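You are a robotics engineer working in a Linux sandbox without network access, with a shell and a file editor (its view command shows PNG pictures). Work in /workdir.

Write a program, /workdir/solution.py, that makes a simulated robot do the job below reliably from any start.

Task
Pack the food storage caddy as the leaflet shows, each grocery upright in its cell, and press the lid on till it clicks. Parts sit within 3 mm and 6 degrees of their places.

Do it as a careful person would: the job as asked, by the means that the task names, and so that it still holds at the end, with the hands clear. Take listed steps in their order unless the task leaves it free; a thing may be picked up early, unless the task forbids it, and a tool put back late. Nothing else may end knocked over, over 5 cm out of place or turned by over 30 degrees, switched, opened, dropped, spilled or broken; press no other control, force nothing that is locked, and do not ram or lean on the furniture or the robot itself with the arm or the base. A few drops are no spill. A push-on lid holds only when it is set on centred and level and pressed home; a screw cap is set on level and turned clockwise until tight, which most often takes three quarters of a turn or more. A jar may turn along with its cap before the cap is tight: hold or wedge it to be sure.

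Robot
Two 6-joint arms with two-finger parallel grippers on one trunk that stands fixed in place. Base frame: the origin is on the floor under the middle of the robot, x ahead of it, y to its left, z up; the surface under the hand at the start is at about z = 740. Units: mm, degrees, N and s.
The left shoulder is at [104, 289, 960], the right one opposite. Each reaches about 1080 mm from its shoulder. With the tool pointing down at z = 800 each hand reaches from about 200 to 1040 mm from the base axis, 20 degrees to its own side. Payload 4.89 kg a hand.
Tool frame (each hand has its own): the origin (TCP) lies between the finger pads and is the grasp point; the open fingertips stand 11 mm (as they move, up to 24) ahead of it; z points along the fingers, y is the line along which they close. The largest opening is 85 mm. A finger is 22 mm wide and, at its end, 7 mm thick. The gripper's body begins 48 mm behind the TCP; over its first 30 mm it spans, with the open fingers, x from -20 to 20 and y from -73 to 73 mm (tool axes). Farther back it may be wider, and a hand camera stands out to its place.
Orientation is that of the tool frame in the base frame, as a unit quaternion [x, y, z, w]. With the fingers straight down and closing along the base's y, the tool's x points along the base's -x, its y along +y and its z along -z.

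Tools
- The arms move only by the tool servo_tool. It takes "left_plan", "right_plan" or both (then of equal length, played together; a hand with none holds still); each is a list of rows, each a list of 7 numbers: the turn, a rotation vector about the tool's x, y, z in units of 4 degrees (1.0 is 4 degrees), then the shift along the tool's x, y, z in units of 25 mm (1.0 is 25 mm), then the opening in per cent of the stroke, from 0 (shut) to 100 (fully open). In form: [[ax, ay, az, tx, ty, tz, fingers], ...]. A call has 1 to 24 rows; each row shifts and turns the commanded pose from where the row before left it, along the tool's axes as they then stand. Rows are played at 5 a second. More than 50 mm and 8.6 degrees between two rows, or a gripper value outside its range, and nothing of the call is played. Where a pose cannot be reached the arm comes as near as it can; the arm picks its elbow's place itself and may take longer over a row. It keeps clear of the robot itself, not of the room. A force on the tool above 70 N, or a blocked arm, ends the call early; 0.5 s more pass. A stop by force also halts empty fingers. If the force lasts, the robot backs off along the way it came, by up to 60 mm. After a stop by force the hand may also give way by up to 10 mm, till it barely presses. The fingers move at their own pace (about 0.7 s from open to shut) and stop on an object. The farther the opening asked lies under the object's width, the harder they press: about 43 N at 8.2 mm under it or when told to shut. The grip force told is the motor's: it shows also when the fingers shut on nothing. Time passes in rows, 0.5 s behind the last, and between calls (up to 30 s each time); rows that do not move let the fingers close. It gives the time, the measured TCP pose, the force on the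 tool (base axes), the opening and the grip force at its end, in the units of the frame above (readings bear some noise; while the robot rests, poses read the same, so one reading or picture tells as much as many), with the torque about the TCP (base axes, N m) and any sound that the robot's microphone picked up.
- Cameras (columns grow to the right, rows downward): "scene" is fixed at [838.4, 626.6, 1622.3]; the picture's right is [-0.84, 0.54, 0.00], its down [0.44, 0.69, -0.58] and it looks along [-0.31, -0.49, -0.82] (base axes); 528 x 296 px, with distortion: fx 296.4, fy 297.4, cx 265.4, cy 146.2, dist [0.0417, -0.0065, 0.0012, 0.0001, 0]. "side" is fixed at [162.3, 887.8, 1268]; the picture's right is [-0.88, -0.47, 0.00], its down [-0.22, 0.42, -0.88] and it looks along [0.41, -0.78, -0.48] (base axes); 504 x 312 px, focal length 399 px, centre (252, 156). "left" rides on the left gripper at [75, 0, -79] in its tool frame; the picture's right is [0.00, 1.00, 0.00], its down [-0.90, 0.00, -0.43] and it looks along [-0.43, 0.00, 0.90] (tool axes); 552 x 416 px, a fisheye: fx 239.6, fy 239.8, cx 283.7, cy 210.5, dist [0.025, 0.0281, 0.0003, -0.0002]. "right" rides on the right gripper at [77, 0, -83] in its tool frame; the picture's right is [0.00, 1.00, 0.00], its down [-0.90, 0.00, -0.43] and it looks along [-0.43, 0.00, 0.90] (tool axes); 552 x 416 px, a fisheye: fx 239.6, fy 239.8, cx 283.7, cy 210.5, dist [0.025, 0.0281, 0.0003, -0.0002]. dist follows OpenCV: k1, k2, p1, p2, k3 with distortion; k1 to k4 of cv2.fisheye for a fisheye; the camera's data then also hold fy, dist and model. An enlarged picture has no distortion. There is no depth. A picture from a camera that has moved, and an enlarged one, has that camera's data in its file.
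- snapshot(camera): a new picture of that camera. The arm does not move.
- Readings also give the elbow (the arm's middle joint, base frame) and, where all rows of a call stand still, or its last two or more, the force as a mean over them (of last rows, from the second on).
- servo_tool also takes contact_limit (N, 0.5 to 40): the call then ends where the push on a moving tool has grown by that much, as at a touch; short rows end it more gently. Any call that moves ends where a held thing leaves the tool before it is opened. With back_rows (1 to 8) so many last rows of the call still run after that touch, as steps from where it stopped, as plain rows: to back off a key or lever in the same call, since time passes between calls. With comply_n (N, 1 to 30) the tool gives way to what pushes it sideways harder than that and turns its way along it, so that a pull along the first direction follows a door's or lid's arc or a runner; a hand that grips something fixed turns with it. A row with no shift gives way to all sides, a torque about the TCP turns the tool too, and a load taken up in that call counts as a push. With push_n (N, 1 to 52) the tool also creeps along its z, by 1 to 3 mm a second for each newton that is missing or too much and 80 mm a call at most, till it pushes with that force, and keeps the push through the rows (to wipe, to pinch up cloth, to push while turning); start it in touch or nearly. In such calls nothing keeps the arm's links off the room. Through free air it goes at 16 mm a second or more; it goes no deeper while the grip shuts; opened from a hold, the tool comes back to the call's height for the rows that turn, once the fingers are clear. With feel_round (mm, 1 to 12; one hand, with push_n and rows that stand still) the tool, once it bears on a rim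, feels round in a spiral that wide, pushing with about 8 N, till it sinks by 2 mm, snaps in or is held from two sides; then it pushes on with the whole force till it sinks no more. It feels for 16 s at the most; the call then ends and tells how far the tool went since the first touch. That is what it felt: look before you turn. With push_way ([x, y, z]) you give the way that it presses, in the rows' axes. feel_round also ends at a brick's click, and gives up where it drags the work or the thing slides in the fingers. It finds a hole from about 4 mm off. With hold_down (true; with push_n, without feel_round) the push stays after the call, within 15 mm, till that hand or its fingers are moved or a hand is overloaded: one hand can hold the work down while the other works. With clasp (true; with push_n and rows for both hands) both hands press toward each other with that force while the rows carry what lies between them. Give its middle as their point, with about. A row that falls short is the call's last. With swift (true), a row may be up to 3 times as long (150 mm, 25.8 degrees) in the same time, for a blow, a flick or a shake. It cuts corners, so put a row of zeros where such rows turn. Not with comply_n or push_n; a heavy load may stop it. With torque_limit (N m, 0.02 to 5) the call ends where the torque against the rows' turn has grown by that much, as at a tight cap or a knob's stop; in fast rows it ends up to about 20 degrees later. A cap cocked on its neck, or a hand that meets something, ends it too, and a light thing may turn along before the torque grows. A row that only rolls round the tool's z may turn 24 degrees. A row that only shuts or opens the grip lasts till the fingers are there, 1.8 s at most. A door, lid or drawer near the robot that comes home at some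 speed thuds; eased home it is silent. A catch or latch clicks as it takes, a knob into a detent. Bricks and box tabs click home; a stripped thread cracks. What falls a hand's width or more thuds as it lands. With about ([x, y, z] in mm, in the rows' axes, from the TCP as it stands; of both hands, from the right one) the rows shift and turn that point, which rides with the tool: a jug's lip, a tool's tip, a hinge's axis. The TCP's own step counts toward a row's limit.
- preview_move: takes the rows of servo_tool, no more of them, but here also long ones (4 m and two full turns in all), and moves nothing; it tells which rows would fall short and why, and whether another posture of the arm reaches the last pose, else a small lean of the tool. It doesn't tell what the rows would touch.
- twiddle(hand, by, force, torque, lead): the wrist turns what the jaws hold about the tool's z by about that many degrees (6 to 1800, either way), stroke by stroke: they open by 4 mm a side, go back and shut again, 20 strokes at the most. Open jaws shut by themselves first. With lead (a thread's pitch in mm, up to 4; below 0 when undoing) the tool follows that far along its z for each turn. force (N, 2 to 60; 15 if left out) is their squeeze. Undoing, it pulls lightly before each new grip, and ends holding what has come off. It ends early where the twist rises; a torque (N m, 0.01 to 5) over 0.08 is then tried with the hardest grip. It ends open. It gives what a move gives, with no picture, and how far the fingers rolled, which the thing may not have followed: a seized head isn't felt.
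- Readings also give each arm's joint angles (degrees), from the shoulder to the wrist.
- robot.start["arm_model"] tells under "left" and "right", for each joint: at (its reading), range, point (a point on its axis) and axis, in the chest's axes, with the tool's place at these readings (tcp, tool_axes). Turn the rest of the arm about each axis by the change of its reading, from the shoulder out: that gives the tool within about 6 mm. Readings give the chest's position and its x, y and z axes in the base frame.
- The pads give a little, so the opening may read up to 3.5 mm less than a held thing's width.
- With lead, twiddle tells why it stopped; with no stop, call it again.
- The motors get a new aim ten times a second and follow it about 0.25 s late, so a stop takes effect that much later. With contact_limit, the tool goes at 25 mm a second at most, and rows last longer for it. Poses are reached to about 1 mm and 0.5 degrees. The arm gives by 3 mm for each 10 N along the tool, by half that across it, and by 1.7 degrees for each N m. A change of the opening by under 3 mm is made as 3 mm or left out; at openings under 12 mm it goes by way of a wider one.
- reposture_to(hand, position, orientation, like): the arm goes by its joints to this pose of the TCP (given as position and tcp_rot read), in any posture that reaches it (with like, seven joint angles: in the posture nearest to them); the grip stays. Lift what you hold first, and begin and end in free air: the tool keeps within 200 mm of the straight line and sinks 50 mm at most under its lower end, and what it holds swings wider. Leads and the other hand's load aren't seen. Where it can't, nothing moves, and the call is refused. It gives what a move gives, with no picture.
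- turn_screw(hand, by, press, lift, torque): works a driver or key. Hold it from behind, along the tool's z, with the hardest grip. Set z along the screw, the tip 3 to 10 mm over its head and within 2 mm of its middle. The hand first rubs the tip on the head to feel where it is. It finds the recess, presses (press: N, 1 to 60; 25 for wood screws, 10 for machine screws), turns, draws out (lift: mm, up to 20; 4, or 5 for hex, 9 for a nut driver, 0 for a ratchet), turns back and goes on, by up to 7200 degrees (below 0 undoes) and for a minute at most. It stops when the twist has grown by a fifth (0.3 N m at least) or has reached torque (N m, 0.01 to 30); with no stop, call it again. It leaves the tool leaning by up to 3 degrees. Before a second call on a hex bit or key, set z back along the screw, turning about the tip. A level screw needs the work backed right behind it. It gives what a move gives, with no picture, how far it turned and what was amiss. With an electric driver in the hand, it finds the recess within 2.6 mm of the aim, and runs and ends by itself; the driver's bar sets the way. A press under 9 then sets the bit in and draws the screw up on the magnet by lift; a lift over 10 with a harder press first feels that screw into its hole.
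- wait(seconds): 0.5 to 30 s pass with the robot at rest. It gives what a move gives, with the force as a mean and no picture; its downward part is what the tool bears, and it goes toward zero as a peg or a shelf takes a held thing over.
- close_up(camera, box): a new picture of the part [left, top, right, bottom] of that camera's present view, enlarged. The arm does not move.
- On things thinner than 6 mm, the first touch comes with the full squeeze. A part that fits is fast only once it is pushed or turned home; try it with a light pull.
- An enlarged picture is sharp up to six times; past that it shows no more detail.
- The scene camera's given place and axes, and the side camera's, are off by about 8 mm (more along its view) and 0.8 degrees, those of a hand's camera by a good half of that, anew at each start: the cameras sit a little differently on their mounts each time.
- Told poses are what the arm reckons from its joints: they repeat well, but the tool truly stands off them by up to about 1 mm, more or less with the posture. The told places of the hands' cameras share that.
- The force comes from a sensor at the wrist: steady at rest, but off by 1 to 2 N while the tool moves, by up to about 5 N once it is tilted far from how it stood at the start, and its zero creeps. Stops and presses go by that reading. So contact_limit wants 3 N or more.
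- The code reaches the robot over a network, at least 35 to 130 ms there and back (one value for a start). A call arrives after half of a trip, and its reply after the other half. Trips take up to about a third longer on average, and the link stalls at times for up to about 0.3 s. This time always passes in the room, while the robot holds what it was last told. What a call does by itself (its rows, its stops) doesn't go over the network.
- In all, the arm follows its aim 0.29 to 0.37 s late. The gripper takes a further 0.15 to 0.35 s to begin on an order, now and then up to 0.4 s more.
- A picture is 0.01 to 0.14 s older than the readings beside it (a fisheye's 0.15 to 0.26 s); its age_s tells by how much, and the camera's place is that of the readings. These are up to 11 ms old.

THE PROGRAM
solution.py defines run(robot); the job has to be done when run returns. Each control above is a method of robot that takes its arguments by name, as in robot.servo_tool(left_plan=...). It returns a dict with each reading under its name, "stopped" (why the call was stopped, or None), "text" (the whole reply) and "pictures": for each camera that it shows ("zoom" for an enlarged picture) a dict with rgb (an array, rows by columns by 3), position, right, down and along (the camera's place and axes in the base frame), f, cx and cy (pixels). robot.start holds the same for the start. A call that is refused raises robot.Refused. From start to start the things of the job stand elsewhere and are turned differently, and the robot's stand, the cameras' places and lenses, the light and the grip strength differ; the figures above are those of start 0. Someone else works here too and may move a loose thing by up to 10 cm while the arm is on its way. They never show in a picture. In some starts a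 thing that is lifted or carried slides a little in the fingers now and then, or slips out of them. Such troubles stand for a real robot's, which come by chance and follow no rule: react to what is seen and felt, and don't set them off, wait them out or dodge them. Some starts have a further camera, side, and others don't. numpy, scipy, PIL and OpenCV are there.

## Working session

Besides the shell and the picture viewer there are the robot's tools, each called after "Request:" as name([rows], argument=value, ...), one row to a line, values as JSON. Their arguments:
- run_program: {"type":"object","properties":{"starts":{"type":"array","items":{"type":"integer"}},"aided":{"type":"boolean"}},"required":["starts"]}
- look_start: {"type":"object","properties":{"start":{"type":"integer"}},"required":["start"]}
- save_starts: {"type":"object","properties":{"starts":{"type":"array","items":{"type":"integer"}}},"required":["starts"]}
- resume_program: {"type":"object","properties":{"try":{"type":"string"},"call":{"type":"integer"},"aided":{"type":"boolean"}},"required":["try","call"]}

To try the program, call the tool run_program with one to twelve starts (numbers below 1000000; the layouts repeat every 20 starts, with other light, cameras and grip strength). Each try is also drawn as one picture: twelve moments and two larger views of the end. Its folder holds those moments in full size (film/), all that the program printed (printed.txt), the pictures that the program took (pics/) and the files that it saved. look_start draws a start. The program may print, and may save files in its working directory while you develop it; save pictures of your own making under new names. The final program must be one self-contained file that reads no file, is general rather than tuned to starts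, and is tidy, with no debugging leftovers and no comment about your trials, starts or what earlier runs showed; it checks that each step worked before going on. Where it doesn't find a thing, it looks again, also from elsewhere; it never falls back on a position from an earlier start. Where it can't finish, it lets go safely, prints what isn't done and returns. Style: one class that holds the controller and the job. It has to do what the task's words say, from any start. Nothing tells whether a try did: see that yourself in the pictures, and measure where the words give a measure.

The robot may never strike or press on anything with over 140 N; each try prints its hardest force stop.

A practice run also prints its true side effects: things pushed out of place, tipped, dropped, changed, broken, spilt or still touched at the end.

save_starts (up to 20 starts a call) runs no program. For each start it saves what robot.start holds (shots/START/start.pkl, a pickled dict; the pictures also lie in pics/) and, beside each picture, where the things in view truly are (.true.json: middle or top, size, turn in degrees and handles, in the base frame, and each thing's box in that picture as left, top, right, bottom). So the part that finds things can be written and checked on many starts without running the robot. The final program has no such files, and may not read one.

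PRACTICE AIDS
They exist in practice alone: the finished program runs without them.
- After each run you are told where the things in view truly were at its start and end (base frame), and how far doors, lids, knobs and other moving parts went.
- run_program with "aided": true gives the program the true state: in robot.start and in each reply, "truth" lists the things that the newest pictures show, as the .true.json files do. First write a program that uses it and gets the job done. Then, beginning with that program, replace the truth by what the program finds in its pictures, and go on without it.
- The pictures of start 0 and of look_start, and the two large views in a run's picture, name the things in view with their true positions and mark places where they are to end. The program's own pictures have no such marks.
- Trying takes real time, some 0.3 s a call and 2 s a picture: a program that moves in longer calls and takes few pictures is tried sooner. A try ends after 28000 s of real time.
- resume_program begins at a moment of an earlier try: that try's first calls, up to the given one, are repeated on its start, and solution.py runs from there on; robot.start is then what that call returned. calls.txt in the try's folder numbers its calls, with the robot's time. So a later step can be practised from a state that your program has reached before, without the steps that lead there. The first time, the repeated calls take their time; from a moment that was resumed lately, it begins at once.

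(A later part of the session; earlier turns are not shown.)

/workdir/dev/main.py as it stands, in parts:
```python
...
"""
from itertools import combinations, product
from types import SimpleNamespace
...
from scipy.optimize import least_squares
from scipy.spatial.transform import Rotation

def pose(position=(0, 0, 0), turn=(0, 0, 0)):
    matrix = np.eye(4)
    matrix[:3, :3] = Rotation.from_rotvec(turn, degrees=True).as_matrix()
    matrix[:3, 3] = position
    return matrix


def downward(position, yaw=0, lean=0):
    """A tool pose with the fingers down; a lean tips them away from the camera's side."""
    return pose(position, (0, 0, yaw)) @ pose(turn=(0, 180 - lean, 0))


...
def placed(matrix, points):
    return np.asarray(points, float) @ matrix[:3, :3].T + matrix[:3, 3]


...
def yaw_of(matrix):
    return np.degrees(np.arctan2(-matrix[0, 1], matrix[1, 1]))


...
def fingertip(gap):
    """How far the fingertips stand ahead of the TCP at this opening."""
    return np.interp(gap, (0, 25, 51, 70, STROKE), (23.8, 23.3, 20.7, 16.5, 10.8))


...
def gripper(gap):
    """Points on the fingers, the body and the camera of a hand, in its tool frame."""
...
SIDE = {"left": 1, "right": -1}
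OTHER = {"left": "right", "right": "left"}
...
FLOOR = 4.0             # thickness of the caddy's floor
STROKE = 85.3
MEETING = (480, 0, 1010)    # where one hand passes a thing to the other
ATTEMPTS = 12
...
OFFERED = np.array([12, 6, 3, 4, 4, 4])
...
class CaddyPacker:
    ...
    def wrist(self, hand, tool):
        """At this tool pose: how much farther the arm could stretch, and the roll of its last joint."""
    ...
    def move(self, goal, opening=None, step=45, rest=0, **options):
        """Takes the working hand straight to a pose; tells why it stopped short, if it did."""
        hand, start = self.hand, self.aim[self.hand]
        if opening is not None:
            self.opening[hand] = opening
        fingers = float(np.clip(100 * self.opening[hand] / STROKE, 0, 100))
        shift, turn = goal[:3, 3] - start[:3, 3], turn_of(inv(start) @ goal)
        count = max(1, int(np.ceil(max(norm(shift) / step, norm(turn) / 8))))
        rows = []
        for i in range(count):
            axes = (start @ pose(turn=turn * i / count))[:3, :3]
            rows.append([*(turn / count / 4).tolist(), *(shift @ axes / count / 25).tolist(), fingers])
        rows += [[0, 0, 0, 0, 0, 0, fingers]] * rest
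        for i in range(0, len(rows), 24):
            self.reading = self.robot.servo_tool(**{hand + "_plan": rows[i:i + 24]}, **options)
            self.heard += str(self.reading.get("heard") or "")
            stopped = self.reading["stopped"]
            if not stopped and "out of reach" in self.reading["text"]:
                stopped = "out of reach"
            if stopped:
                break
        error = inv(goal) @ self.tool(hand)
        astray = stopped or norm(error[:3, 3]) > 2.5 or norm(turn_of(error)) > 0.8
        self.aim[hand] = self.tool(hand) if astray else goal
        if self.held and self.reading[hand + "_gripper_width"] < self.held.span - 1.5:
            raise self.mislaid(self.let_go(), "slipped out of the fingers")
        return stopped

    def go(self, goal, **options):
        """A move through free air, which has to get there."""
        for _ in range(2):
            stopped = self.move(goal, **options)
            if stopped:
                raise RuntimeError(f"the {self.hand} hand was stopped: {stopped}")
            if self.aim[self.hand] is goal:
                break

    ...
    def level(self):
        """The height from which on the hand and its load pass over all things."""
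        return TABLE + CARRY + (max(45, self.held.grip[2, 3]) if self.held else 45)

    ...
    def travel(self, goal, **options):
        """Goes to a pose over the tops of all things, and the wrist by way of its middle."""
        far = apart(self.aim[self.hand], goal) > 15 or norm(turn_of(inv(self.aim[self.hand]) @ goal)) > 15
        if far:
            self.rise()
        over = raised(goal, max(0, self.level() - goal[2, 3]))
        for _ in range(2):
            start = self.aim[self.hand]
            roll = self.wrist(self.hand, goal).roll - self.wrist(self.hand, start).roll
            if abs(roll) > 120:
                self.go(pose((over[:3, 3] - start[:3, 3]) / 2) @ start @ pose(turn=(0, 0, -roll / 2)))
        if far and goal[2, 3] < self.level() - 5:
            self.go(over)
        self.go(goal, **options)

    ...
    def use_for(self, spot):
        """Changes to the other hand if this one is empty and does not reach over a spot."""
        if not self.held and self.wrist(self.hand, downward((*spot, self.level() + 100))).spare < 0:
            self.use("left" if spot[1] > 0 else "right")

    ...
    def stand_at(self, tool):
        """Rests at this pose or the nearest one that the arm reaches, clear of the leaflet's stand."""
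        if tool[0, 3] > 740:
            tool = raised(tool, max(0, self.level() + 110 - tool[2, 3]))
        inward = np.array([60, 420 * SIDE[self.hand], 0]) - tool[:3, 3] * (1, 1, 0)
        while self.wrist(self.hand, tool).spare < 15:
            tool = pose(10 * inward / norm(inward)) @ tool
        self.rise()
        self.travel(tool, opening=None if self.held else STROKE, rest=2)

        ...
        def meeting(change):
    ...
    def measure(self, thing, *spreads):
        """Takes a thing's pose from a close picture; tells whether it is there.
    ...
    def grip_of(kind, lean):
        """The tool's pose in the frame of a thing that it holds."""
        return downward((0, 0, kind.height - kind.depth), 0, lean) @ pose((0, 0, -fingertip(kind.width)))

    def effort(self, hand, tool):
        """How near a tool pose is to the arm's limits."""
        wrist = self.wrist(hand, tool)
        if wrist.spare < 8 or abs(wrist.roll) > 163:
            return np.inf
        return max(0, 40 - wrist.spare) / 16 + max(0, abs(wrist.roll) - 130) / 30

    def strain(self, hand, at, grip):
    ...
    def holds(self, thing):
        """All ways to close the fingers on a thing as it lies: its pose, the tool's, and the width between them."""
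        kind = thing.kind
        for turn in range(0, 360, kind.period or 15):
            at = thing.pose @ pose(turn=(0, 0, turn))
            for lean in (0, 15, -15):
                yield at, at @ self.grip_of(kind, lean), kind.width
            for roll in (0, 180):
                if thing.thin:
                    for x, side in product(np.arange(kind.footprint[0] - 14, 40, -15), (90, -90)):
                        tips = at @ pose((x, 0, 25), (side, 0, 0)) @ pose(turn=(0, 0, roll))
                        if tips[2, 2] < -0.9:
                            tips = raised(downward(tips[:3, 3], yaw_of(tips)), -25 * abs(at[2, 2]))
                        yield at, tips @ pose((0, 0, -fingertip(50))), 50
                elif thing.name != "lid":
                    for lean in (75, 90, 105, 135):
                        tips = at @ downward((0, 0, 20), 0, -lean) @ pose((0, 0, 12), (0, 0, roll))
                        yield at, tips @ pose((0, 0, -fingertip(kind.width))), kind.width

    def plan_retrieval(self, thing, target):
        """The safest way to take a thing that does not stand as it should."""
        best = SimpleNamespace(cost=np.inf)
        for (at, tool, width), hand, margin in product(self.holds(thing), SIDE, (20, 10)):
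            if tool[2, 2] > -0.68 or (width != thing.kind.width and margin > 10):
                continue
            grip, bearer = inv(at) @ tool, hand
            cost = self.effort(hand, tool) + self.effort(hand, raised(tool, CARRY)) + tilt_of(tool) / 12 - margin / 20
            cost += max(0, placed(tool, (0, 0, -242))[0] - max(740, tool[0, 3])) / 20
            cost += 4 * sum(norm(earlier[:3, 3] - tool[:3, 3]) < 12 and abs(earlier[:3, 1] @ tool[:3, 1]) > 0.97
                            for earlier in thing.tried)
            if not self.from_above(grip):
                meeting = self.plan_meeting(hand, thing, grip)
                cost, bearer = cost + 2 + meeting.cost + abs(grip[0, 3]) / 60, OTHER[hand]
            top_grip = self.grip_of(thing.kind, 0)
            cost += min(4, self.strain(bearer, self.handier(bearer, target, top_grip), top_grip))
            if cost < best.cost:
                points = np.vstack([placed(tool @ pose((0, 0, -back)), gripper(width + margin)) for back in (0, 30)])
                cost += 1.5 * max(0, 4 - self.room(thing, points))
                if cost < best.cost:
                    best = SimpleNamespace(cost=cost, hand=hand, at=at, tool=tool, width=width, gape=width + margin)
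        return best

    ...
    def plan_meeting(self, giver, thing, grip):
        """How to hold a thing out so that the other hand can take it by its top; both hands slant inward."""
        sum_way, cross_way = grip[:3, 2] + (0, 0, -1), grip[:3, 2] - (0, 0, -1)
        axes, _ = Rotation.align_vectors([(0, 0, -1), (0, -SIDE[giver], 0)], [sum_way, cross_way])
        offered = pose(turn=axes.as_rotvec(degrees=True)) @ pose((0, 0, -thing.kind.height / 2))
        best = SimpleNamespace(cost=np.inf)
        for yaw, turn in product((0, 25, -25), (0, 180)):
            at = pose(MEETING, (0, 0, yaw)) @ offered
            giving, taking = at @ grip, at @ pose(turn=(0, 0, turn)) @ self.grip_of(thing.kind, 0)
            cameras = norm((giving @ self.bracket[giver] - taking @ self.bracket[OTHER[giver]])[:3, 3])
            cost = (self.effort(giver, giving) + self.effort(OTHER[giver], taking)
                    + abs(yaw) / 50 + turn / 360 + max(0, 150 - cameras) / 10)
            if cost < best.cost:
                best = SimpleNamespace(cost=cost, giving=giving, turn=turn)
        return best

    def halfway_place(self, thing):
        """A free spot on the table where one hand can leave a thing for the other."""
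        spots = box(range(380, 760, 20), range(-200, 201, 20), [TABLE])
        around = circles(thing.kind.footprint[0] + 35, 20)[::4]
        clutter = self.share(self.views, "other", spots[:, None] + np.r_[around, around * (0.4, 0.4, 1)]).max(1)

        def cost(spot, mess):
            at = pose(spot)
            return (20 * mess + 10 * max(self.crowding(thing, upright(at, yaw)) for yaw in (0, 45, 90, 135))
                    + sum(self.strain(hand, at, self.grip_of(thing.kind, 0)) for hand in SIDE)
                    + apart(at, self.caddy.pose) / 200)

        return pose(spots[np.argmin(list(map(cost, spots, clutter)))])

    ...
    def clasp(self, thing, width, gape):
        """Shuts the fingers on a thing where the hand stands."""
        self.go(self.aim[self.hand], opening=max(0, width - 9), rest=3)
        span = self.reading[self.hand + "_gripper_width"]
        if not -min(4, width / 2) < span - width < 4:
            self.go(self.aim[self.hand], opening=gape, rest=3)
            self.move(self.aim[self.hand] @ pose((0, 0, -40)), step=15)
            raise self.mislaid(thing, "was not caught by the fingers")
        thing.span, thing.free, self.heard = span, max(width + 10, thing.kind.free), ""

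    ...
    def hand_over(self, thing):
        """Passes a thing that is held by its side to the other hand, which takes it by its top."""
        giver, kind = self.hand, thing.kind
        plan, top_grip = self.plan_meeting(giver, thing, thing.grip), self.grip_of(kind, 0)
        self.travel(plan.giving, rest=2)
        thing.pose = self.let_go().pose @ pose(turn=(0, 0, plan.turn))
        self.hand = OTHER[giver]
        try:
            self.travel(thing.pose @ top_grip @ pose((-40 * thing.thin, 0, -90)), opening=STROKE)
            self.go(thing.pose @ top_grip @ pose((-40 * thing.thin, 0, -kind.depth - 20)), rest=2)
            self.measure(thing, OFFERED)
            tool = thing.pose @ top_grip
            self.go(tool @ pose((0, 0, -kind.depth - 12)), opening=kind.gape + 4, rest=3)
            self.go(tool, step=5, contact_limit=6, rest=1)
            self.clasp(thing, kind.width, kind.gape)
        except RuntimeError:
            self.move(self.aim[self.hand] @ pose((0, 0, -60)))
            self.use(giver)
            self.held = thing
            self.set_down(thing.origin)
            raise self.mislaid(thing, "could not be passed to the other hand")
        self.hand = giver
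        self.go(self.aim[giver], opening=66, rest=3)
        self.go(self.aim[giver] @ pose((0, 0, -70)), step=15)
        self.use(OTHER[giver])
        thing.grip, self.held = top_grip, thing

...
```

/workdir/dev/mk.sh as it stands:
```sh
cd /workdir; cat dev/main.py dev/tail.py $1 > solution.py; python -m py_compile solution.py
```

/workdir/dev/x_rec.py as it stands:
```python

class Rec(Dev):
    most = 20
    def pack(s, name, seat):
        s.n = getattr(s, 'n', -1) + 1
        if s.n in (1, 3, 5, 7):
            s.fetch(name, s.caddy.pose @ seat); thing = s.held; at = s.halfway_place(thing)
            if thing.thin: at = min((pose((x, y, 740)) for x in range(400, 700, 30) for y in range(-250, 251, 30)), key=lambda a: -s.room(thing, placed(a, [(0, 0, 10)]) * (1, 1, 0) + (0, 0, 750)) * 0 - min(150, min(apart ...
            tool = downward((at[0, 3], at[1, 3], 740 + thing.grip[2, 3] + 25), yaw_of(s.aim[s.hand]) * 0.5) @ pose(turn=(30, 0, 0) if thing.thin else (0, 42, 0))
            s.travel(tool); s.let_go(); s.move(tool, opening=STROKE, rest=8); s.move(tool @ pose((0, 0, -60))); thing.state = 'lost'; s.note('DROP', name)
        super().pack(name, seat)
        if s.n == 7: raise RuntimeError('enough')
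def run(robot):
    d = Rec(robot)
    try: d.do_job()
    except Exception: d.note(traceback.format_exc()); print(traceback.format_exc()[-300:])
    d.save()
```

```bash
cd /workdir/dev; python - <<'E'
s=open('main.py').read()
def rep(a,b,n=1):
    global s
    assert s.count(a)==n,(s.count(a),a); s=s.replace(a,b)
def between(a,b,new):
    global s
    i=s.index(a); j=s.index(b,i); s=s[:i]+new+s[j:]
rep("from itertools import","from contextlib import suppress\nfrom itertools import")
rep("from scipy.spatial.transform","from scipy.spatial.distance import cdist\nfrom scipy.spatial.transform")
between('''                if thing.thin:
                    for x, side in''','''                elif thing.name != "lid":''','''                if thing.thin:
                    for lean in (60, 75, 90, 105):
                        tips = at @ pose((0, 0, 54), (lean, 0, 0)) @ downward((0, 11, 0), 90 + roll)
                        tips = downward(tips[:3, 3], yaw_of(tips)) if tips[2, 2] < -0.985 else tips
                        yield at, tips @ pose((0, 0, -fingertip(TAB))), TAB
''')
rep("STROKE = 85.3\n","TAB = 34.0              # width of a partition's tab\nSTROKE = 85.3\n")
rep("cost + 2 + meeting.cost + abs(grip[0, 3]) / 60, OTHER[hand]","cost + 2 + meeting.cost, OTHER[hand]")
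rep('''        return max(0, 40 - wrist.spare) / 16 + max(0, abs(wrist.roll) - 130) / 30
''','''        from_other_arm = norm(placed(tool, (0, 0, -242))[:2] - (100, -350 * SIDE[hand]))
        return max(0, 40 - wrist.spare) / 16 + max(0, abs(wrist.roll) - 130) / 30 + max(0, 350 - from_other_arm) / 25
''')
between('''        for yaw, turn in product((0, 25, -25), (0, 180)):''','''    def halfway_place''','''        for turn in (0, 180):
            taking = pose(turn=(0, 0, turn)) @ self.receiving_grip(thing)
            gap = cdist(placed(grip, gripper(50)), placed(taking, gripper(thing.kind.gape))).min()
            for yaw in (0, 25, -25):
                at = pose(MEETING, (0, 0, yaw)) @ offered
                cost = (self.effort(giver, at @ grip) + self.effort(OTHER[giver], at @ taking)
                        + abs(yaw) / 50 + turn / 360 + max(0, 30 - gap) / 4)
                if cost < best.cost:
                    best = SimpleNamespace(cost=cost, giving=at @ grip, turn=turn)
        return best

    def receiving_grip(self, thing):
        """The grip with which a hand takes a thing from the other one: a partition is taken beside its tab."""
        return pose(np.multiply((48, 0, -22), thing.thin)) @ self.grip_of(thing.kind, 0)

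''')
rep("thing.grip), self.grip_of(kind, 0)\n","thing.grip), self.receiving_grip(thing)\n")
between('''            self.travel(thing.pose @ top_grip @ pose((-40''','''            self.go(tool, step=5, contact_limit=6''','''            for back in (100, 45):
                self.travel(thing.pose @ top_grip @ pose((0, 0, -back)), opening=70, rest=2)
            self.measure(thing, OFFERED)
            tool = thing.pose @ top_grip
            self.go(tool @ pose((0, 0, -35)), opening=kind.gape + 4, rest=3)
''')
rep('''        self.go(self.aim[giver], opening=66, rest=3)
''','''        self.go(self.aim[giver], opening=self.reading[giver + "_gripper_width"] + 14, rest=3)
''')
rep('''        self.go(self.aim[self.hand], opening=max(0, width - 9), rest=3)
''','''        self.move(self.aim[self.hand], opening=max(0, width - 9), rest=3)
''')
rep('''            self.go(self.aim[self.hand], opening=gape, rest=3)
            self.move(self.aim''','''            self.move(self.aim[self.hand], opening=gape, rest=3)
            self.move(self.aim''')
rep('''        if self.held and self.reading[hand + "_gripper_width"] < self.held.span - 1.5:
''','''        if self.held and (self.reading[hand + "_gripper_width"] < self.held.span - 1.5 or "left the tool" in str(stopped)):
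''')
rep('''            if stopped:
                raise RuntimeError(f"the {self.hand} hand was stopped: {stopped}")
''','''            if stopped == "out of reach":
                raise OverflowError
            if stopped:
                raise RuntimeError(f"the {self.hand} hand was stopped: {stopped}")
''')
rep('''            if stopped == "out of reach":
                raise OverflowError
            if stopped:
''','''            if stopped and not (roughly and stopped == "out of reach"):
''')
rep('''    def go(self, goal, **options):
        """A move through free air, which has to get there."""''','''    def go(self, goal, roughly=False, **options):
        """A move through free air, which has to get there or, roughly, as near as the arm can."""''')
rep("            if self.aim[self.hand] is goal:\n","            if stopped or self.aim[self.hand] is goal:\n")
rep("from contextlib import suppress\n","")
rep("pose(turn=(0, 0, -roll / 2)))\n","pose(turn=(0, 0, -roll / 2)), roughly=True)\n")
rep("            self.go(over)\n","            self.go(over, roughly=True)\n")
rep("self.travel(tool, opening=None if self.held else STROKE, rest=2)","self.travel(tool, roughly=True, opening=None if self.held else STROKE, rest=2)")
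rep('''        """Changes to the other hand if this one is empty and does not reach over a spot."""
        if not self.held and self.wrist(self.hand, downward((*spot, self.level() + 100))).spare < 0:
''','''        """Changes to the hand on a spot's side, if this one is empty and would be awkward over it."""
        if not self.held and self.effort(self.hand, downward((*spot, self.level() + 100))) > 0:
''')
open('main.py','w').write(s)
E
sh mk.sh dev/x_rec.py
```

```text
(no output)
```

Request:
run_program(starts=[1,5], aided=true)

```text
start 1: the program ran to its end; ended at 845 s after 496 calls; force stops 0; side effects: none; picture: runs/016_start1/film.png
truly, at the start (base frame, mm): storage caddy middle [529.0, 31.0, 770.0], turned -27.0 degrees; long partition middle [775.0, 336.0, 780.0], turned -71.0 degrees; short partition middle [742.0, 325.0, 780.0], turned -71.0 degrees; short partition middle [709.0, 314.0, 780.0], turned -71.0 degrees; tomato paste can middle [782.0, -53.0, 783.0], turned -156.0 degrees; tomato paste can middle [805.0, -177.0, 783.0], turned 112.0 degrees; saltine stack middle [595.0, -171.0, 783.0], turned -94.0 degrees; saltine stack middle [711.0, 91.0, 783.0], turned -174.0 degrees; salsa jar middle [902.0, -237.0, 780.0], turned 114.0 degrees; salsa jar middle [549.0, -250.0, 780.0], turned -13.0 degrees; caddy lid middle [476.0, 326.0, 777.0], turned -27.0 degrees; medium sauce bottle middle [605.0, 493.0, 799.0], turned -115.0 degrees; price ticket middle [532.0, 497.0, 770.0], turned -90.0 degrees; hot sauce bottle middle [687.0, 493.0, 799.0], turned -105.0 degrees; partition block middle [741.0, 325.0, 748.0], turned -71.0 degrees; mild sauce bottle middle [605.0, 575.0, 799.0], turned -55.0 degrees
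truly, at the end (base frame, mm): storage caddy middle [529.0, 31.0, 770.0], turned -27.0 degrees; long partition middle [528.0, 31.0, 779.0], turned -27.0 degrees; short partition middle [559.0, 16.0, 779.0], turned 63.0 degrees; short partition middle [498.0, 46.0, 779.0], turned 63.0 degrees; tomato paste can middle [485.0, 91.0, 787.0], turned 132.0 degrees; tomato paste can middle [454.0, 31.0, 787.0], turned -53.0 degrees; saltine stack middle [544.0, 61.0, 787.0], turned -27.0 degrees; saltine stack middle [513.0, 3.0, 787.0], turned 63.0 degrees; salsa jar middle [902.0, -237.0, 780.0], turned 114.0 degrees; salsa jar middle [575.0, -29.0, 784.0], turned -88.0 degrees; caddy lid middle [476.0, 326.0, 777.0], turned -27.0 degrees; price ticket middle [532.0, 575.0, 770.0], turned -90.0 degrees; price ticket middle [532.0, 497.0, 770.0], turned -90.0 degrees; mild sauce bottle middle [605.0, 575.0, 799.0], turned -55.0 degrees; price ticket middle [532.0, 653.0, 770.0], turned -90.0 degrees; medium sauce bottle middle [605.0, 493.0, 799.0], turned -115.0 degrees
truly, parts that move: yellow mailer left outer wall turns from 90 (shut) to 0 (open) degrees: 0 at the start, 0 to 0 on the way, 0 at the end; yellow mailer left wall top turns from 90 (shut) to 0 (open) degrees: 0 at the start, 0 to 0 on the way, 0 at the end; yellow mailer left back ear turns from 90 (shut) to 0 (open) degrees: 0 at the start, 0 to 0 on the way, 0 at the end; yellow mailer left inner wall turns from 90 (shut) to 0 (open) degrees: 0 at the start, 0 to 0 on the way, 0 at the end; yellow mailer left front ear turns from 90 (shut) to 0 (open) degrees: -0 at the start, -0 to -0 on the way, -0 at the end
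Looking for the short partition.
Looking for the saltine stack.
Looking for the can.
Looking for the jar.
Stopped: enough. Not done: jar, jar, lid.

start 5: the program ran to its end; ended at 597 s after 371 calls; force stops 0; side effects: none; picture: runs/016_start5/film.png
truly, at the start (base frame, mm): storage caddy middle [528.0, -1.0, 770.0], turned 95.0 degrees; long partition middle [738.0, 246.0, 780.0], turned -91.0 degrees; short partition middle [703.0, 246.0, 780.0], turned -91.0 degrees; short partition middle [668.0, 247.0, 780.0], turned -91.0 degrees; tomato paste can middle [742.0, -282.0, 783.0], turned 79.0 degrees; tomato paste can middle [638.0, -202.0, 783.0], turned -156.0 degrees; saltine stack middle [396.0, -294.0, 783.0], turned -87.0 degrees; saltine stack middle [787.0, -155.0, 783.0], turned -50.0 degrees; salsa jar middle [739.0, -23.0, 780.0], turned 23.0 degrees; salsa jar middle [553.0, -310.0, 780.0], turned 82.0 degrees; caddy lid middle [500.0, 262.0, 777.0], turned -71.0 degrees; partition block middle [702.0, 246.0, 748.0], turned -91.0 degrees; hot sauce bottle middle [687.0, 443.0, 799.0], turned -105.0 degrees; medium sauce bottle middle [605.0, 443.0, 799.0], turned -115.0 degrees; mild sauce bottle middle [769.0, 443.0, 799.0], turned -80.0 degrees; price ticket middle [532.0, 447.0, 770.0], turned -90.0 degrees
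truly, at the end (base frame, mm): storage caddy middle [525.0, -1.0, 770.0], turned 94.0 degrees; long partition middle [526.0, -2.0, 779.0], turned 94.0 degrees; short partition middle [528.0, -35.0, 779.0], turned -176.0 degrees; short partition middle [524.0, 32.0, 779.0], turned -176.0 degrees; tomato paste can middle [823.0, -287.0, 766.0], turned 87.0 degrees; tomato paste can middle [638.0, -202.0, 783.0], turned -156.0 degrees; saltine stack middle [559.0, 2.0, 787.0], turned 94.0 degrees; saltine stack middle [492.0, -3.0, 787.0], turned -85.0 degrees; salsa jar middle [739.0, -23.0, 780.0], turned 23.0 degrees; salsa jar middle [553.0, -310.0, 780.0], turned 82.0 degrees; caddy lid middle [500.0, 262.0, 777.0], turned -71.0 degrees; price ticket middle [532.0, 525.0, 770.0], turned -90.0 degrees; price ticket middle [532.0, 603.0, 770.0], turned -90.0 degrees; mild sauce bottle middle [605.0, 525.0, 799.0], turned -55.0 degrees; hot sauce bottle middle [605.0, 607.0, 799.0], turned -45.0 degrees; price ticket middle [532.0, 447.0, 770.0], turned -90.0 degrees
truly, parts that move: yellow mailer left wall top turns from 90 (shut) to 0 (open) degrees: 0 at the start, 0 to 0 on the way, 0 at the end; yellow mailer left inner wall turns from 90 (shut) to 0 (open) degrees: 0 at the start, 0 to 0 on the way, 0 at the end; yellow mailer left outer wall turns from 90 (shut) to 0 (open) degrees: 0 at the start, 0 to 0 on the way, 0 at the end; yellow mailer left back ear turns from 90 (shut) to 0 (open) degrees: 0 at the start, 0 to 0 on the way, 0 at the end; yellow mailer left front ear turns from 90 (shut) to 0 (open) degrees: -0 at the start, -0 to -0 on the way, -0 at the end
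Setback: the long partition slipped out of the fingers.
Looking for the long partition.
Looking for the short partition.
Looking for the saltine stack.
Stopped: the can slipped out of the fingers. Not done: can, can, jar, jar, lid.
```

```bash
cd /workdir && ls && ls runs | tail -20 && wc -l dev/main.py dev/tail.py && cat dev/mk.sh dev/ev.sh
```

```text
__pycache__
dev
pics
runs
shots
solution.py
start0
v
010_start13
010_start14
010_start15
010_start18
010_start3
010_start5
010_start7
010_start8
010_start9
011_start1
011_start2
011_start4
011_start8
012_start1
012_start5
013_start5
014_start5
015_start5
016_start1
016_start5
 1214 dev/main.py
   91 dev/tail.py
 1305 total
cd /workdir; cat dev/main.py dev/tail.py $1 > solution.py; python -m py_compile solution.py
cd /workdir; for r in "$@"; do echo "== $r $(tail -1 $r/printed.txt | cut -c1-100)"; grep -E 'MOVED|SETBACK|LOST|SEARCH|KEY|Error' $r/log.txt | grep -v 'heard snap' | cut -c1-210; done
```

```bash
cd /workdir && sed -n 1,420p dev/main.py
```

```text
"""Packs the food storage caddy as its leaflet shows and presses the lid on.

Units are mm, degrees and N. A pose is a 4 x 4 matrix in the base frame. A thing's own
frame lies in the middle of its foot, with x along its length and z up.
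"""
from itertools import combinations, product
from types import SimpleNamespace

import cv2
import numpy as np
from numpy.linalg import inv, norm
from scipy.optimize import least_squares
from scipy.spatial.distance import cdist
from scipy.spatial.transform import Rotation


def pose(position=(0, 0, 0), turn=(0, 0, 0)):
    matrix = np.eye(4)
    matrix[:3, :3] = Rotation.from_rotvec(turn, degrees=True).as_matrix()
    matrix[:3, 3] = position
    return matrix


def downward(position, yaw=0, lean=0):
    """A tool pose with the fingers down; a lean tips them away from the camera's side."""
    return pose(position, (0, 0, yaw)) @ pose(turn=(0, 180 - lean, 0))


def raised(matrix, by):
    return pose((0, 0, by)) @ matrix


def placed(matrix, points):
    return np.asarray(points, float) @ matrix[:3, :3].T + matrix[:3, 3]


def turn_of(matrix):
    return Rotation.from_matrix(matrix[:3, :3]).as_rotvec(degrees=True)


def yaw_of(matrix):
    return np.degrees(np.arctan2(-matrix[0, 1], matrix[1, 1]))


def tilt_of(matrix):
    """How far a pose's z is off the vertical, whether it points up or down."""
    return np.degrees(np.arccos(min(1, abs(matrix[2, 2]))))


def wrapped(angle, period=360):
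    return (angle + period / 2) % period - period / 2


def apart(first, second):
    return norm(first[:2, 3] - second[:2, 3])


def upright(matrix, yaw):
    return pose(matrix[:3, 3], (0, 0, yaw))


def levelled(matrix):
    return upright(matrix, yaw_of(matrix))


def outside(x, y, yaw, half_x, half_y):
    """How far points lie outside a turned rectangle, or a disc if half_y is None."""
    if half_y is None:
        return np.hypot(x, y) - half_x
    turned = (x + 1j * y) * np.exp(-1j * np.radians(yaw))
    return np.maximum(abs(turned.real) - half_x, abs(turned.imag) - half_y)


def fingertip(gap):
    """How far the fingertips stand ahead of the TCP at this opening."""
    return np.interp(gap, (0, 25, 51, 70, STROKE), (23.8, 23.3, 20.7, 16.5, 10.8))


def box(xs, ys, zs):
    return np.array(list(product(xs, ys, zs)), float)


def rounded(half_x, half_y, radius, *heights):
    """Points round a rectangle with rounded corners, at each of the heights."""
    angles = np.radians(np.arange(0, 360, 7.5 if radius > 10 else 22.5) + 3.75)
    way = np.c_[np.cos(angles), np.sin(angles)]
    rim = way * radius + np.sign(way) * (half_x - radius, half_y - radius)
    return np.vstack([np.c_[rim, np.full(len(rim), z)] for z in heights])


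def circles(radius, *heights):
    return rounded(radius, radius, radius, *heights)


def top_edges(*spans):
    """The upper faces of a partition: its tab and, on both sides, the spans of its body."""
    sides = [box(np.multiply(span, side), (-1.5, 1.5), [50]) for span in spans for side in (1, -1)]
    return [box((-13, 13), (-1.5, 1.5), [70])] + sides


def plate(colour, half):
    """The body and the tab of a partition."""
    return [(colour, box((-half, half), (-1.5, 1.5), (0, 50))),
            (colour, np.r_[box((-18, 18), [0], [50]), box((-13, 13), [0], [70])])]


def gripper(gap):
    """Points on the fingers, the body and the camera of a hand, in its tool frame."""
    half, tip = gap / 2, fingertip(gap)
    side = np.r_[box(np.linspace(-11, 11, 5), (half, half + 7), np.linspace(-10, tip, 6)),
                 box((-18, 0, 18), (half + 2, half + 12, half + 22), [-15]),
                 box((-20, 0, 20), (half + 12, half + 32), [-40]),
                 box((-20, 0, 20), (0, 25, 50, 73), (-48, -78)),
                 box((50, 75, 100), (0, 25), (-55, -100))]
    return np.r_[side, side * (1, -1, 1), circles(45, -100, -150, -200)[::4]]


def lettering(word, width, height):
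    """A word as it is printed, at four pixels to the millimetre."""
    image = cv2.putText(np.zeros((60, 400), np.uint8), word, (5, 45), cv2.FONT_HERSHEY_SIMPLEX, 1.5, 255, 5)
    x, y, w, h = cv2.boundingRect(image)
    image = cv2.resize(image[y:y + h, x:x + w], (4 * width, 4 * height), interpolation=cv2.INTER_AREA)
    return cv2.GaussianBlur(np.pad(image, 8).astype(np.float32), (0, 0), 1.5)


SIDE = {"left": 1, "right": -1}
OTHER = {"left": "right", "right": "left"}
TABLE = 740.0
CARRY = 125.0           # height of a carried thing's foot over the table
FLOOR = 4.0             # thickness of the caddy's floor
TAB = 34.0              # width of a partition's tab
STROKE = 85.3
MEETING = (480, 0, 1010)    # where one hand passes a thing to the other
ATTEMPTS = 12

# An outline is found where its tint (weights of red, green and blue, each relative to the
# table's) falls by about its contrast from the inside to the outside.
GREEN = ((-1, 1, 0), 0.2)
BLUE = ((0, -1, 1), 0.2)
RED = ((1, -1, 0), 0.15)
CREAM = ((1, 0, 0), 0.3)
FROSTED = ((0.5, -0.7, 0.5), 0.06)
ANY = (None, 0.25)

# marks: how a thing is told from afar, as (colour, height, half length, half width or None
#   for a disc, weight of that patch, weight against the same colour round it).
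# parts: convex point sets with their colours, by which it is told however it lies.
# outlines: convex point sets with their tints, by which it is measured from near.
# crest: the footprint of what stands up over its body.
# period: the turn after which it is the same again; 0 for a round thing.
# depth: how far below its top the fingertips take it; gape: their opening on the way there.
KINDS = {
    "caddy": SimpleNamespace(
        period=180, height=60, base=0, body=rounded(102, 68.5, 4, 0, 60), footprint=(102, 68.5), crest=None,
        parts=[], carried=None,
        marks=[("other", 3, 100, 66, 0.5, 0.5), ("other", 58, 100, 66, 0.5, 0.5),
               ("grey", 3, 100, 66, 0.3, 0), ("blue", 68, 30, 30, -2, 0)],
        outlines=[(rounded(102, 68.5, 4, 58.6), FROSTED), (rounded(102, 68.5, 4, 1, 58.6), FROSTED)]),
    "long partition": SimpleNamespace(
        period=180, height=70, base=5, body=box((-97.5, 97.5), (-1.5, 1.5), (0, 50)), footprint=(97.5, 1.5),
        crest=(18, 1.5), width=3, depth=15, gape=20, free=14, parts=plate("blue", 97.5),
        marks=[("blue", 45, 95, 2, 1, 1), ("wood", 17, 95, 20, 0.5, 0)],
        outlines=[(face, BLUE) for face in top_edges((18, 29), (38, 97.5))], carried=None),
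    "short partition": SimpleNamespace(
        period=180, height=70, base=5, body=box((-64, 64), (-1.5, 1.5), (0, 50)), footprint=(64, 1.5),
        crest=(18, 1.5), width=3, depth=15, gape=20, free=14, parts=plate("green", 64),
        marks=[("green", 45, 62, 2, 1, 1), ("wood", 17, 95, 20, 1, 0)],
        outlines=[(face, GREEN) for face in top_edges((18, 64))],
        carried=[(face, GREEN) for face in top_edges((18, 64)) + [box([end], (-1.5, 1.5), (0, 2)) for end in (-64, 64)] * 3]),
    "saltine stack": SimpleNamespace(
        period=90, height=86, base=0, body=rounded(24.5, 24.5, 3, 0, 86), footprint=(24.3, 24.3),
        crest=None, width=48.5, depth=24, gape=70, free=58,
        parts=[("cream", box((-24, 24), (-24, 24), (0.5, 85.5)))],
        marks=[("cream", 86, 22, 22, 0.6, 0), ("cream", 40, 22, 22, 0.4, 0),
               ("other", 86, 22, 22, 0, 0.7), ("red", 35, 26, None, -2, 0)],
        outlines=[(np.r_[rounded(24.3, 24.3, 3, 83), rounded(22, 22, 2, 86)], CREAM)],
        carried=[(np.r_[rounded(24.3, 24.3, 3, 3, 83), rounded(22, 22, 2, 86)], ANY)]),
    "can": SimpleNamespace(
        period=0, height=86, base=0, body=circles(26, 0, 86), footprint=(26.2, None),
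        crest=None, width=52, depth=24, gape=72, free=62,
        parts=[("red", circles(26, 5, 68)[::3]), ("cream", circles(26, 68, 82)[::3])],
        marks=[("grey", 86, 23, None, 0.7, 0.7), ("red", 35, 26, None, 2, 0)],
        outlines=[(circles(26.4, 86), ANY), (circles(25.9, 68), GREEN), (circles(25.9, 5.2, 68), RED)],
        carried=[(circles(25.9, 68), GREEN), (circles(25.9, 5.2, 68), RED)]),
    "jar": SimpleNamespace(
        period=0, height=80, base=0, body=circles(26, 0, 80), footprint=(26, None),
        crest=None, width=49, depth=18, gape=70, free=59,
        parts=[("green", circles(25, 64, 80)[::3]), ("red or green", circles(25.5, 1, 79)[::3]),
               ("red", circles(25, 1, 60)[::3])],
        marks=[("green", 80, 22, None, 1, 1)],
        outlines=[(circles(24.4, 79), GREEN)],
        carried=[(np.r_[circles(24.5, 79), circles(25.6, 64)], GREEN)]),
    "lid": SimpleNamespace(
        period=180, height=74, base=0, body=rounded(106, 72.5, 4, 0, 52), footprint=(106, 72.5),
        crest=(35, 7), width=13, depth=18, gape=40, free=35,
        parts=3 * [("blue", box((-34, 34), (-6.5, 6.5), (51, 73)))]
        + [("other", np.r_[box((-106, 106), (-72, 72), [1]), box((-102, 102), (-68, 68), [50])])],
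        marks=[("blue", 68, 31, 5, 0.7, 0.7), ("grey", 45, 95, 62, 0.4, 0)],
        outlines=[(np.r_[rounded(34.5, 6.8, 3, 51.2, 70.5), rounded(32.5, 4.8, 2, 73.5)], BLUE)], carried=None),
}
RACK = SimpleNamespace(body=box((-105, 105), (-53, 53), (0, 16)), footprint=(105, 53), crest=None)

# The leaflet, in the caddy's frame (its label is on the -y wall): each part's foot, and the
# yaw of the hand that sets it there clear of the partitions' tabs.
LEAFLET = [
    ("long partition", (0, 0, FLOOR), 0),
    ("short partition", (-33.5, 0, FLOOR), 90),
    ("short partition", (33.5, 0, FLOOR), 90),
    ("saltine stack", (0, -33.5, FLOOR), 90),
    ("saltine stack", (0, 33.5, FLOOR), 90),
    ("can", (-67, -33.5, FLOOR), 45),
    ("can", (-67, 33.5, FLOOR), -45),
    ("jar", (67, -33.5, FLOOR), -45),
    ("jar", (67, 33.5, FLOOR), 45),
    ("lid", (0, 0, 51), 0),
]

# How far a fit may take a thing from its guess: along and about its own x, y and z.
STEADY = np.array([2.5, 2.5, 1.5, 0.1, 0.1, 1])
STANDING = np.array([10, 10, 1.5, 0.1, 0.1, 6])
LEANING = np.array([15, 8, 1.5, 4, 0.5, 4])
SEATED = np.array([6, 6, 4, 1, 1, 4])
HELD = np.array([3, 1, 14, 0.3, 0.4, 1])
ASKEW = np.array([8, 1, 14, 1, 15, 2])
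OFFERED = np.array([12, 6, 3, 4, 4, 4])

# Distance, yaw and lean of the views that are taken round a spot.
ROUND = [(420, 0, 0), (330, -70, 0), (290, -35, -15), (330, 0, -25), (290, 35, -15), (330, 70, 0), (330, 0, 20)]


class CaddyPacker:
    def __init__(self, robot):
        self.robot = robot
        self.reading = robot.start
        self.aim = {hand: self.tool(hand) for hand in SIDE}
        self.opening = dict.fromkeys(SIDE, STROKE)
        self.hand = None
        self.held = None
        self.heard = ""
        self.things = []
        self.caddy = self.rack = None
        self.lens, self.bracket, self.mount, self.table_colour = {}, {}, {}, {}
        for hand in SIDE:
            picture = robot.start["pictures"][hand]
            self.lens[hand] = self.view_of(picture, hand)
            told = self.lens[hand].told
            self.bracket[hand] = inv(self.tool(hand)) @ told
            self.mount[hand] = pose(placed(inv(told), picture["position"]))

    # ---------------------------------------------------------------- moving

    def tool(self, hand):
        turn = Rotation.from_quat(self.reading[hand + "_tcp_rot"]).as_rotvec(degrees=True)
        return pose(self.reading[hand + "_position"], turn)

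    def wrist(self, hand, tool):
        """At this tool pose: how much farther the arm could stretch, and the roll of its last joint."""
        shoulder = np.add(self.reading["chest position"], self.robot.start["arm_model"][hand]["point"][0])
        centre = tool[:3, 3] - 242 * tool[:3, 2] - shoulder
        bearing = np.arctan2(centre[1], centre[0]) + SIDE[hand] * np.arcsin(134 / max(134, norm(centre[:2])))
        link = np.cross(tool[:3, 2], (-np.sin(bearing), np.cos(bearing), 0))
        link /= norm(link)
        x, y, _ = -link @ tool[:3, :3]
        return SimpleNamespace(spare=817 - norm(centre - 100 * link), roll=np.degrees(np.arctan2(y, x)))

    def move(self, goal, opening=None, step=45, rest=0, **options):
        """Takes the working hand straight to a pose; tells why it stopped short, if it did."""
        hand, start = self.hand, self.aim[self.hand]
        if opening is not None:
            self.opening[hand] = opening
        fingers = float(np.clip(100 * self.opening[hand] / STROKE, 0, 100))
        shift, turn = goal[:3, 3] - start[:3, 3], turn_of(inv(start) @ goal)
        count = max(1, int(np.ceil(max(norm(shift) / step, norm(turn) / 8))))
        rows = []
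        for i in range(count):
            axes = (start @ pose(turn=turn * i / count))[:3, :3]
            rows.append([*(turn / count / 4).tolist(), *(shift @ axes / count / 25).tolist(), fingers])
        rows += [[0, 0, 0, 0, 0, 0, fingers]] * rest
        for i in range(0, len(rows), 24):
            self.reading = self.robot.servo_tool(**{hand + "_plan": rows[i:i + 24]}, **options)
            self.heard += str(self.reading.get("heard") or "")
            stopped = self.reading["stopped"]
            if not stopped and "out of reach" in self.reading["text"]:
                stopped = "out of reach"
            if stopped:
                break
        error = inv(goal) @ self.tool(hand)
        astray = stopped or norm(error[:3, 3]) > 2.5 or norm(turn_of(error)) > 0.8
        self.aim[hand] = self.tool(hand) if astray else goal
        if self.held and (self.reading[hand + "_gripper_width"] < self.held.span - 1.5 or "left the tool" in str(stopped)):
            raise self.mislaid(self.let_go(), "slipped out of the fingers")
        return stopped

    def go(self, goal, roughly=False, **options):
        """A move through free air, which has to get there or, roughly, as near as the arm can."""
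        for _ in range(2):
            stopped = self.move(goal, **options)
            if stopped and not (roughly and stopped == "out of reach"):
                raise RuntimeError(f"the {self.hand} hand was stopped: {stopped}")
            if stopped or self.aim[self.hand] is goal:
                break

    def settle(self, goal):
        """Goes to a pose and takes out the servo's remaining error."""
        self.go(goal, rest=1)
        for _ in range(3):
            error = inv(self.tool(self.hand)) @ goal
            if norm(error[:2, 3]) < 0.35 and norm(turn_of(error)) < 0.2:
                break
            self.go(self.aim[self.hand] @ pose(0.7 * error[:3, 3], 0.7 * turn_of(error)), rest=1)

    def level(self):
        """The height from which on the hand and its load pass over all things."""
        return TABLE + CARRY + (max(45, self.held.grip[2, 3]) if self.held else 45)

    def rise(self):
        start = self.aim[self.hand]
        if start[2, 3] < self.level() - 5:
            self.move(raised(start, self.level() - start[2, 3]), step=25)

    def travel(self, goal, **options):
        """Goes to a pose over the tops of all things, and the wrist by way of its middle."""
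        far = apart(self.aim[self.hand], goal) > 15 or norm(turn_of(inv(self.aim[self.hand]) @ goal)) > 15
        if far:
            self.rise()
        over = raised(goal, max(0, self.level() - goal[2, 3]))
        for _ in range(2):
            start = self.aim[self.hand]
            roll = self.wrist(self.hand, goal).roll - self.wrist(self.hand, start).roll
            if abs(roll) > 120:
                self.go(pose((over[:3, 3] - start[:3, 3]) / 2) @ start @ pose(turn=(0, 0, -roll / 2)), roughly=True)
        if far and goal[2, 3] < self.level() - 5:
            self.go(over, roughly=True)
        self.go(goal, **options)

    def park(self):
        self.travel(downward((450, 560 * SIDE[self.hand], 1100)), opening=STROKE)

    def use(self, hand):
        """Makes this the working hand; the other one waits at its own side."""
        if hand != self.hand:
            if self.hand:
                self.park()
            self.hand = hand

    def use_for(self, spot):
        """Changes to the hand on a spot's side, if this one is empty and would be awkward over it."""
        if not self.held and self.effort(self.hand, downward((*spot, self.level() + 100))) > 0:
            self.use("left" if spot[1] > 0 else "right")

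    # ---------------------------------------------------------------- cameras

    def view_of(self, picture, hand):
        told = np.eye(4)
        axes = np.transpose([picture["right"], picture["down"], picture["along"]])
        told[:3, :3] = Rotation.from_matrix(axes).as_matrix()
        told[:3, 3] = self.reading[hand + "_position"]
        return SimpleNamespace(
            hand=hand, told=told, rgb=picture["rgb"], gap=self.reading[hand + "_gripper_width"],
            held=self.held, focal=np.array([picture["f"], picture.get("fy", picture["f"])]),
            centre=np.array([picture["cx"], picture["cy"]]) - 0.5,
            bend=picture["dist"][:4] if picture.get("model") == "fisheye" else None)

    def eye(self, view):
        return view.told @ self.mount[view.hand]

    @staticmethod
    def bent(lens, angle):
        return angle * np.polyval([*lens.bend[::-1], 1], angle ** 2)

    def pixels(self, lens, points):
        """Where points, given in a camera's own frame, lie in its picture."""
        if lens.bend is None:
            scale = 1 / np.maximum(points[..., 2], 1e-3)
        else:
            aside = np.hypot(points[..., 0], points[..., 1]) + 1e-9
            scale = self.bent(lens, np.arctan2(aside, points[..., 2])) / aside
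        return points[..., :2] * scale[..., None] * lens.focal + lens.centre

    def rays(self, lens, pixels):
        """The directions, in a fisheye camera's own frame, that its pixels look along."""
        flat = (np.asarray(pixels, float) - lens.centre) / lens.focal
        aside = norm(flat, axis=-1, keepdims=True) + 1e-9
        angles = np.linspace(0, 1.6, 2000)
        angle = np.interp(aside, self.bent(lens, angles), angles)
        return np.concatenate([flat / aside * np.sin(angle), np.cos(angle)], -1)

    def project(self, view, points):
        return self.pixels(view, placed(inv(self.eye(view)), points))

    @staticmethod
    def sample(image, pixels):
        return cv2.remap(image, np.array(pixels, np.float32, ndmin=3), None, cv2.INTER_LINEAR)

    def snapshot(self):
        return self.view_of(self.robot.snapshot(camera=self.hand)["pictures"][self.hand], self.hand)

    def close_up(self, points):
        """An enlarged picture that takes in these points."""
        hand, lens = self.hand, self.lens[self.hand]
        seen = placed(inv(self.tool(hand) @ self.bracket[hand] @ self.mount[hand]), points)
        flat = np.clip(seen[:, :2] / np.maximum(seen[:, 2:], 1), (-1.3, -0.9), (1.3, 0.75))
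        middle, half = (flat.max(0) + flat.min(0)) / 2, np.ptp(flat, axis=0).max() / 2 + 0.08
        wanted = np.r_[middle - half, middle + half]

        def miss(edges):
            corners = self.rays(lens, list(product(edges[::2], edges[1::2])))
            corners = corners[:, :2] / corners[:, 2:]
            return np.r_[corners.min(0), corners.max(0)] - wanted

        edges = least_squares(miss, self.pixels(lens, np.c_[wanted.reshape(2, 2), (1, 1)]).ravel()).x
        edges = np.clip(np.round(edges), 0, lens.rgb.shape[1::-1] * 2).astype(int).tolist()
        return self.view_of(self.robot.close_up(camera=hand, box=edges)["pictures"]["zoom"], hand)

    def unhidden(self, view, blocks=()):
        """The pixels that are not covered by the gripper or by these convex point sets."""
        mask = np.ones(view.rgb.shape[:2], np.uint8)
        if view.bend is not None:
            mask = cv2.circle(mask * 0, view.centre.astype(int).tolist(), 275, 1, -1)
        half = view.gap / 2
```

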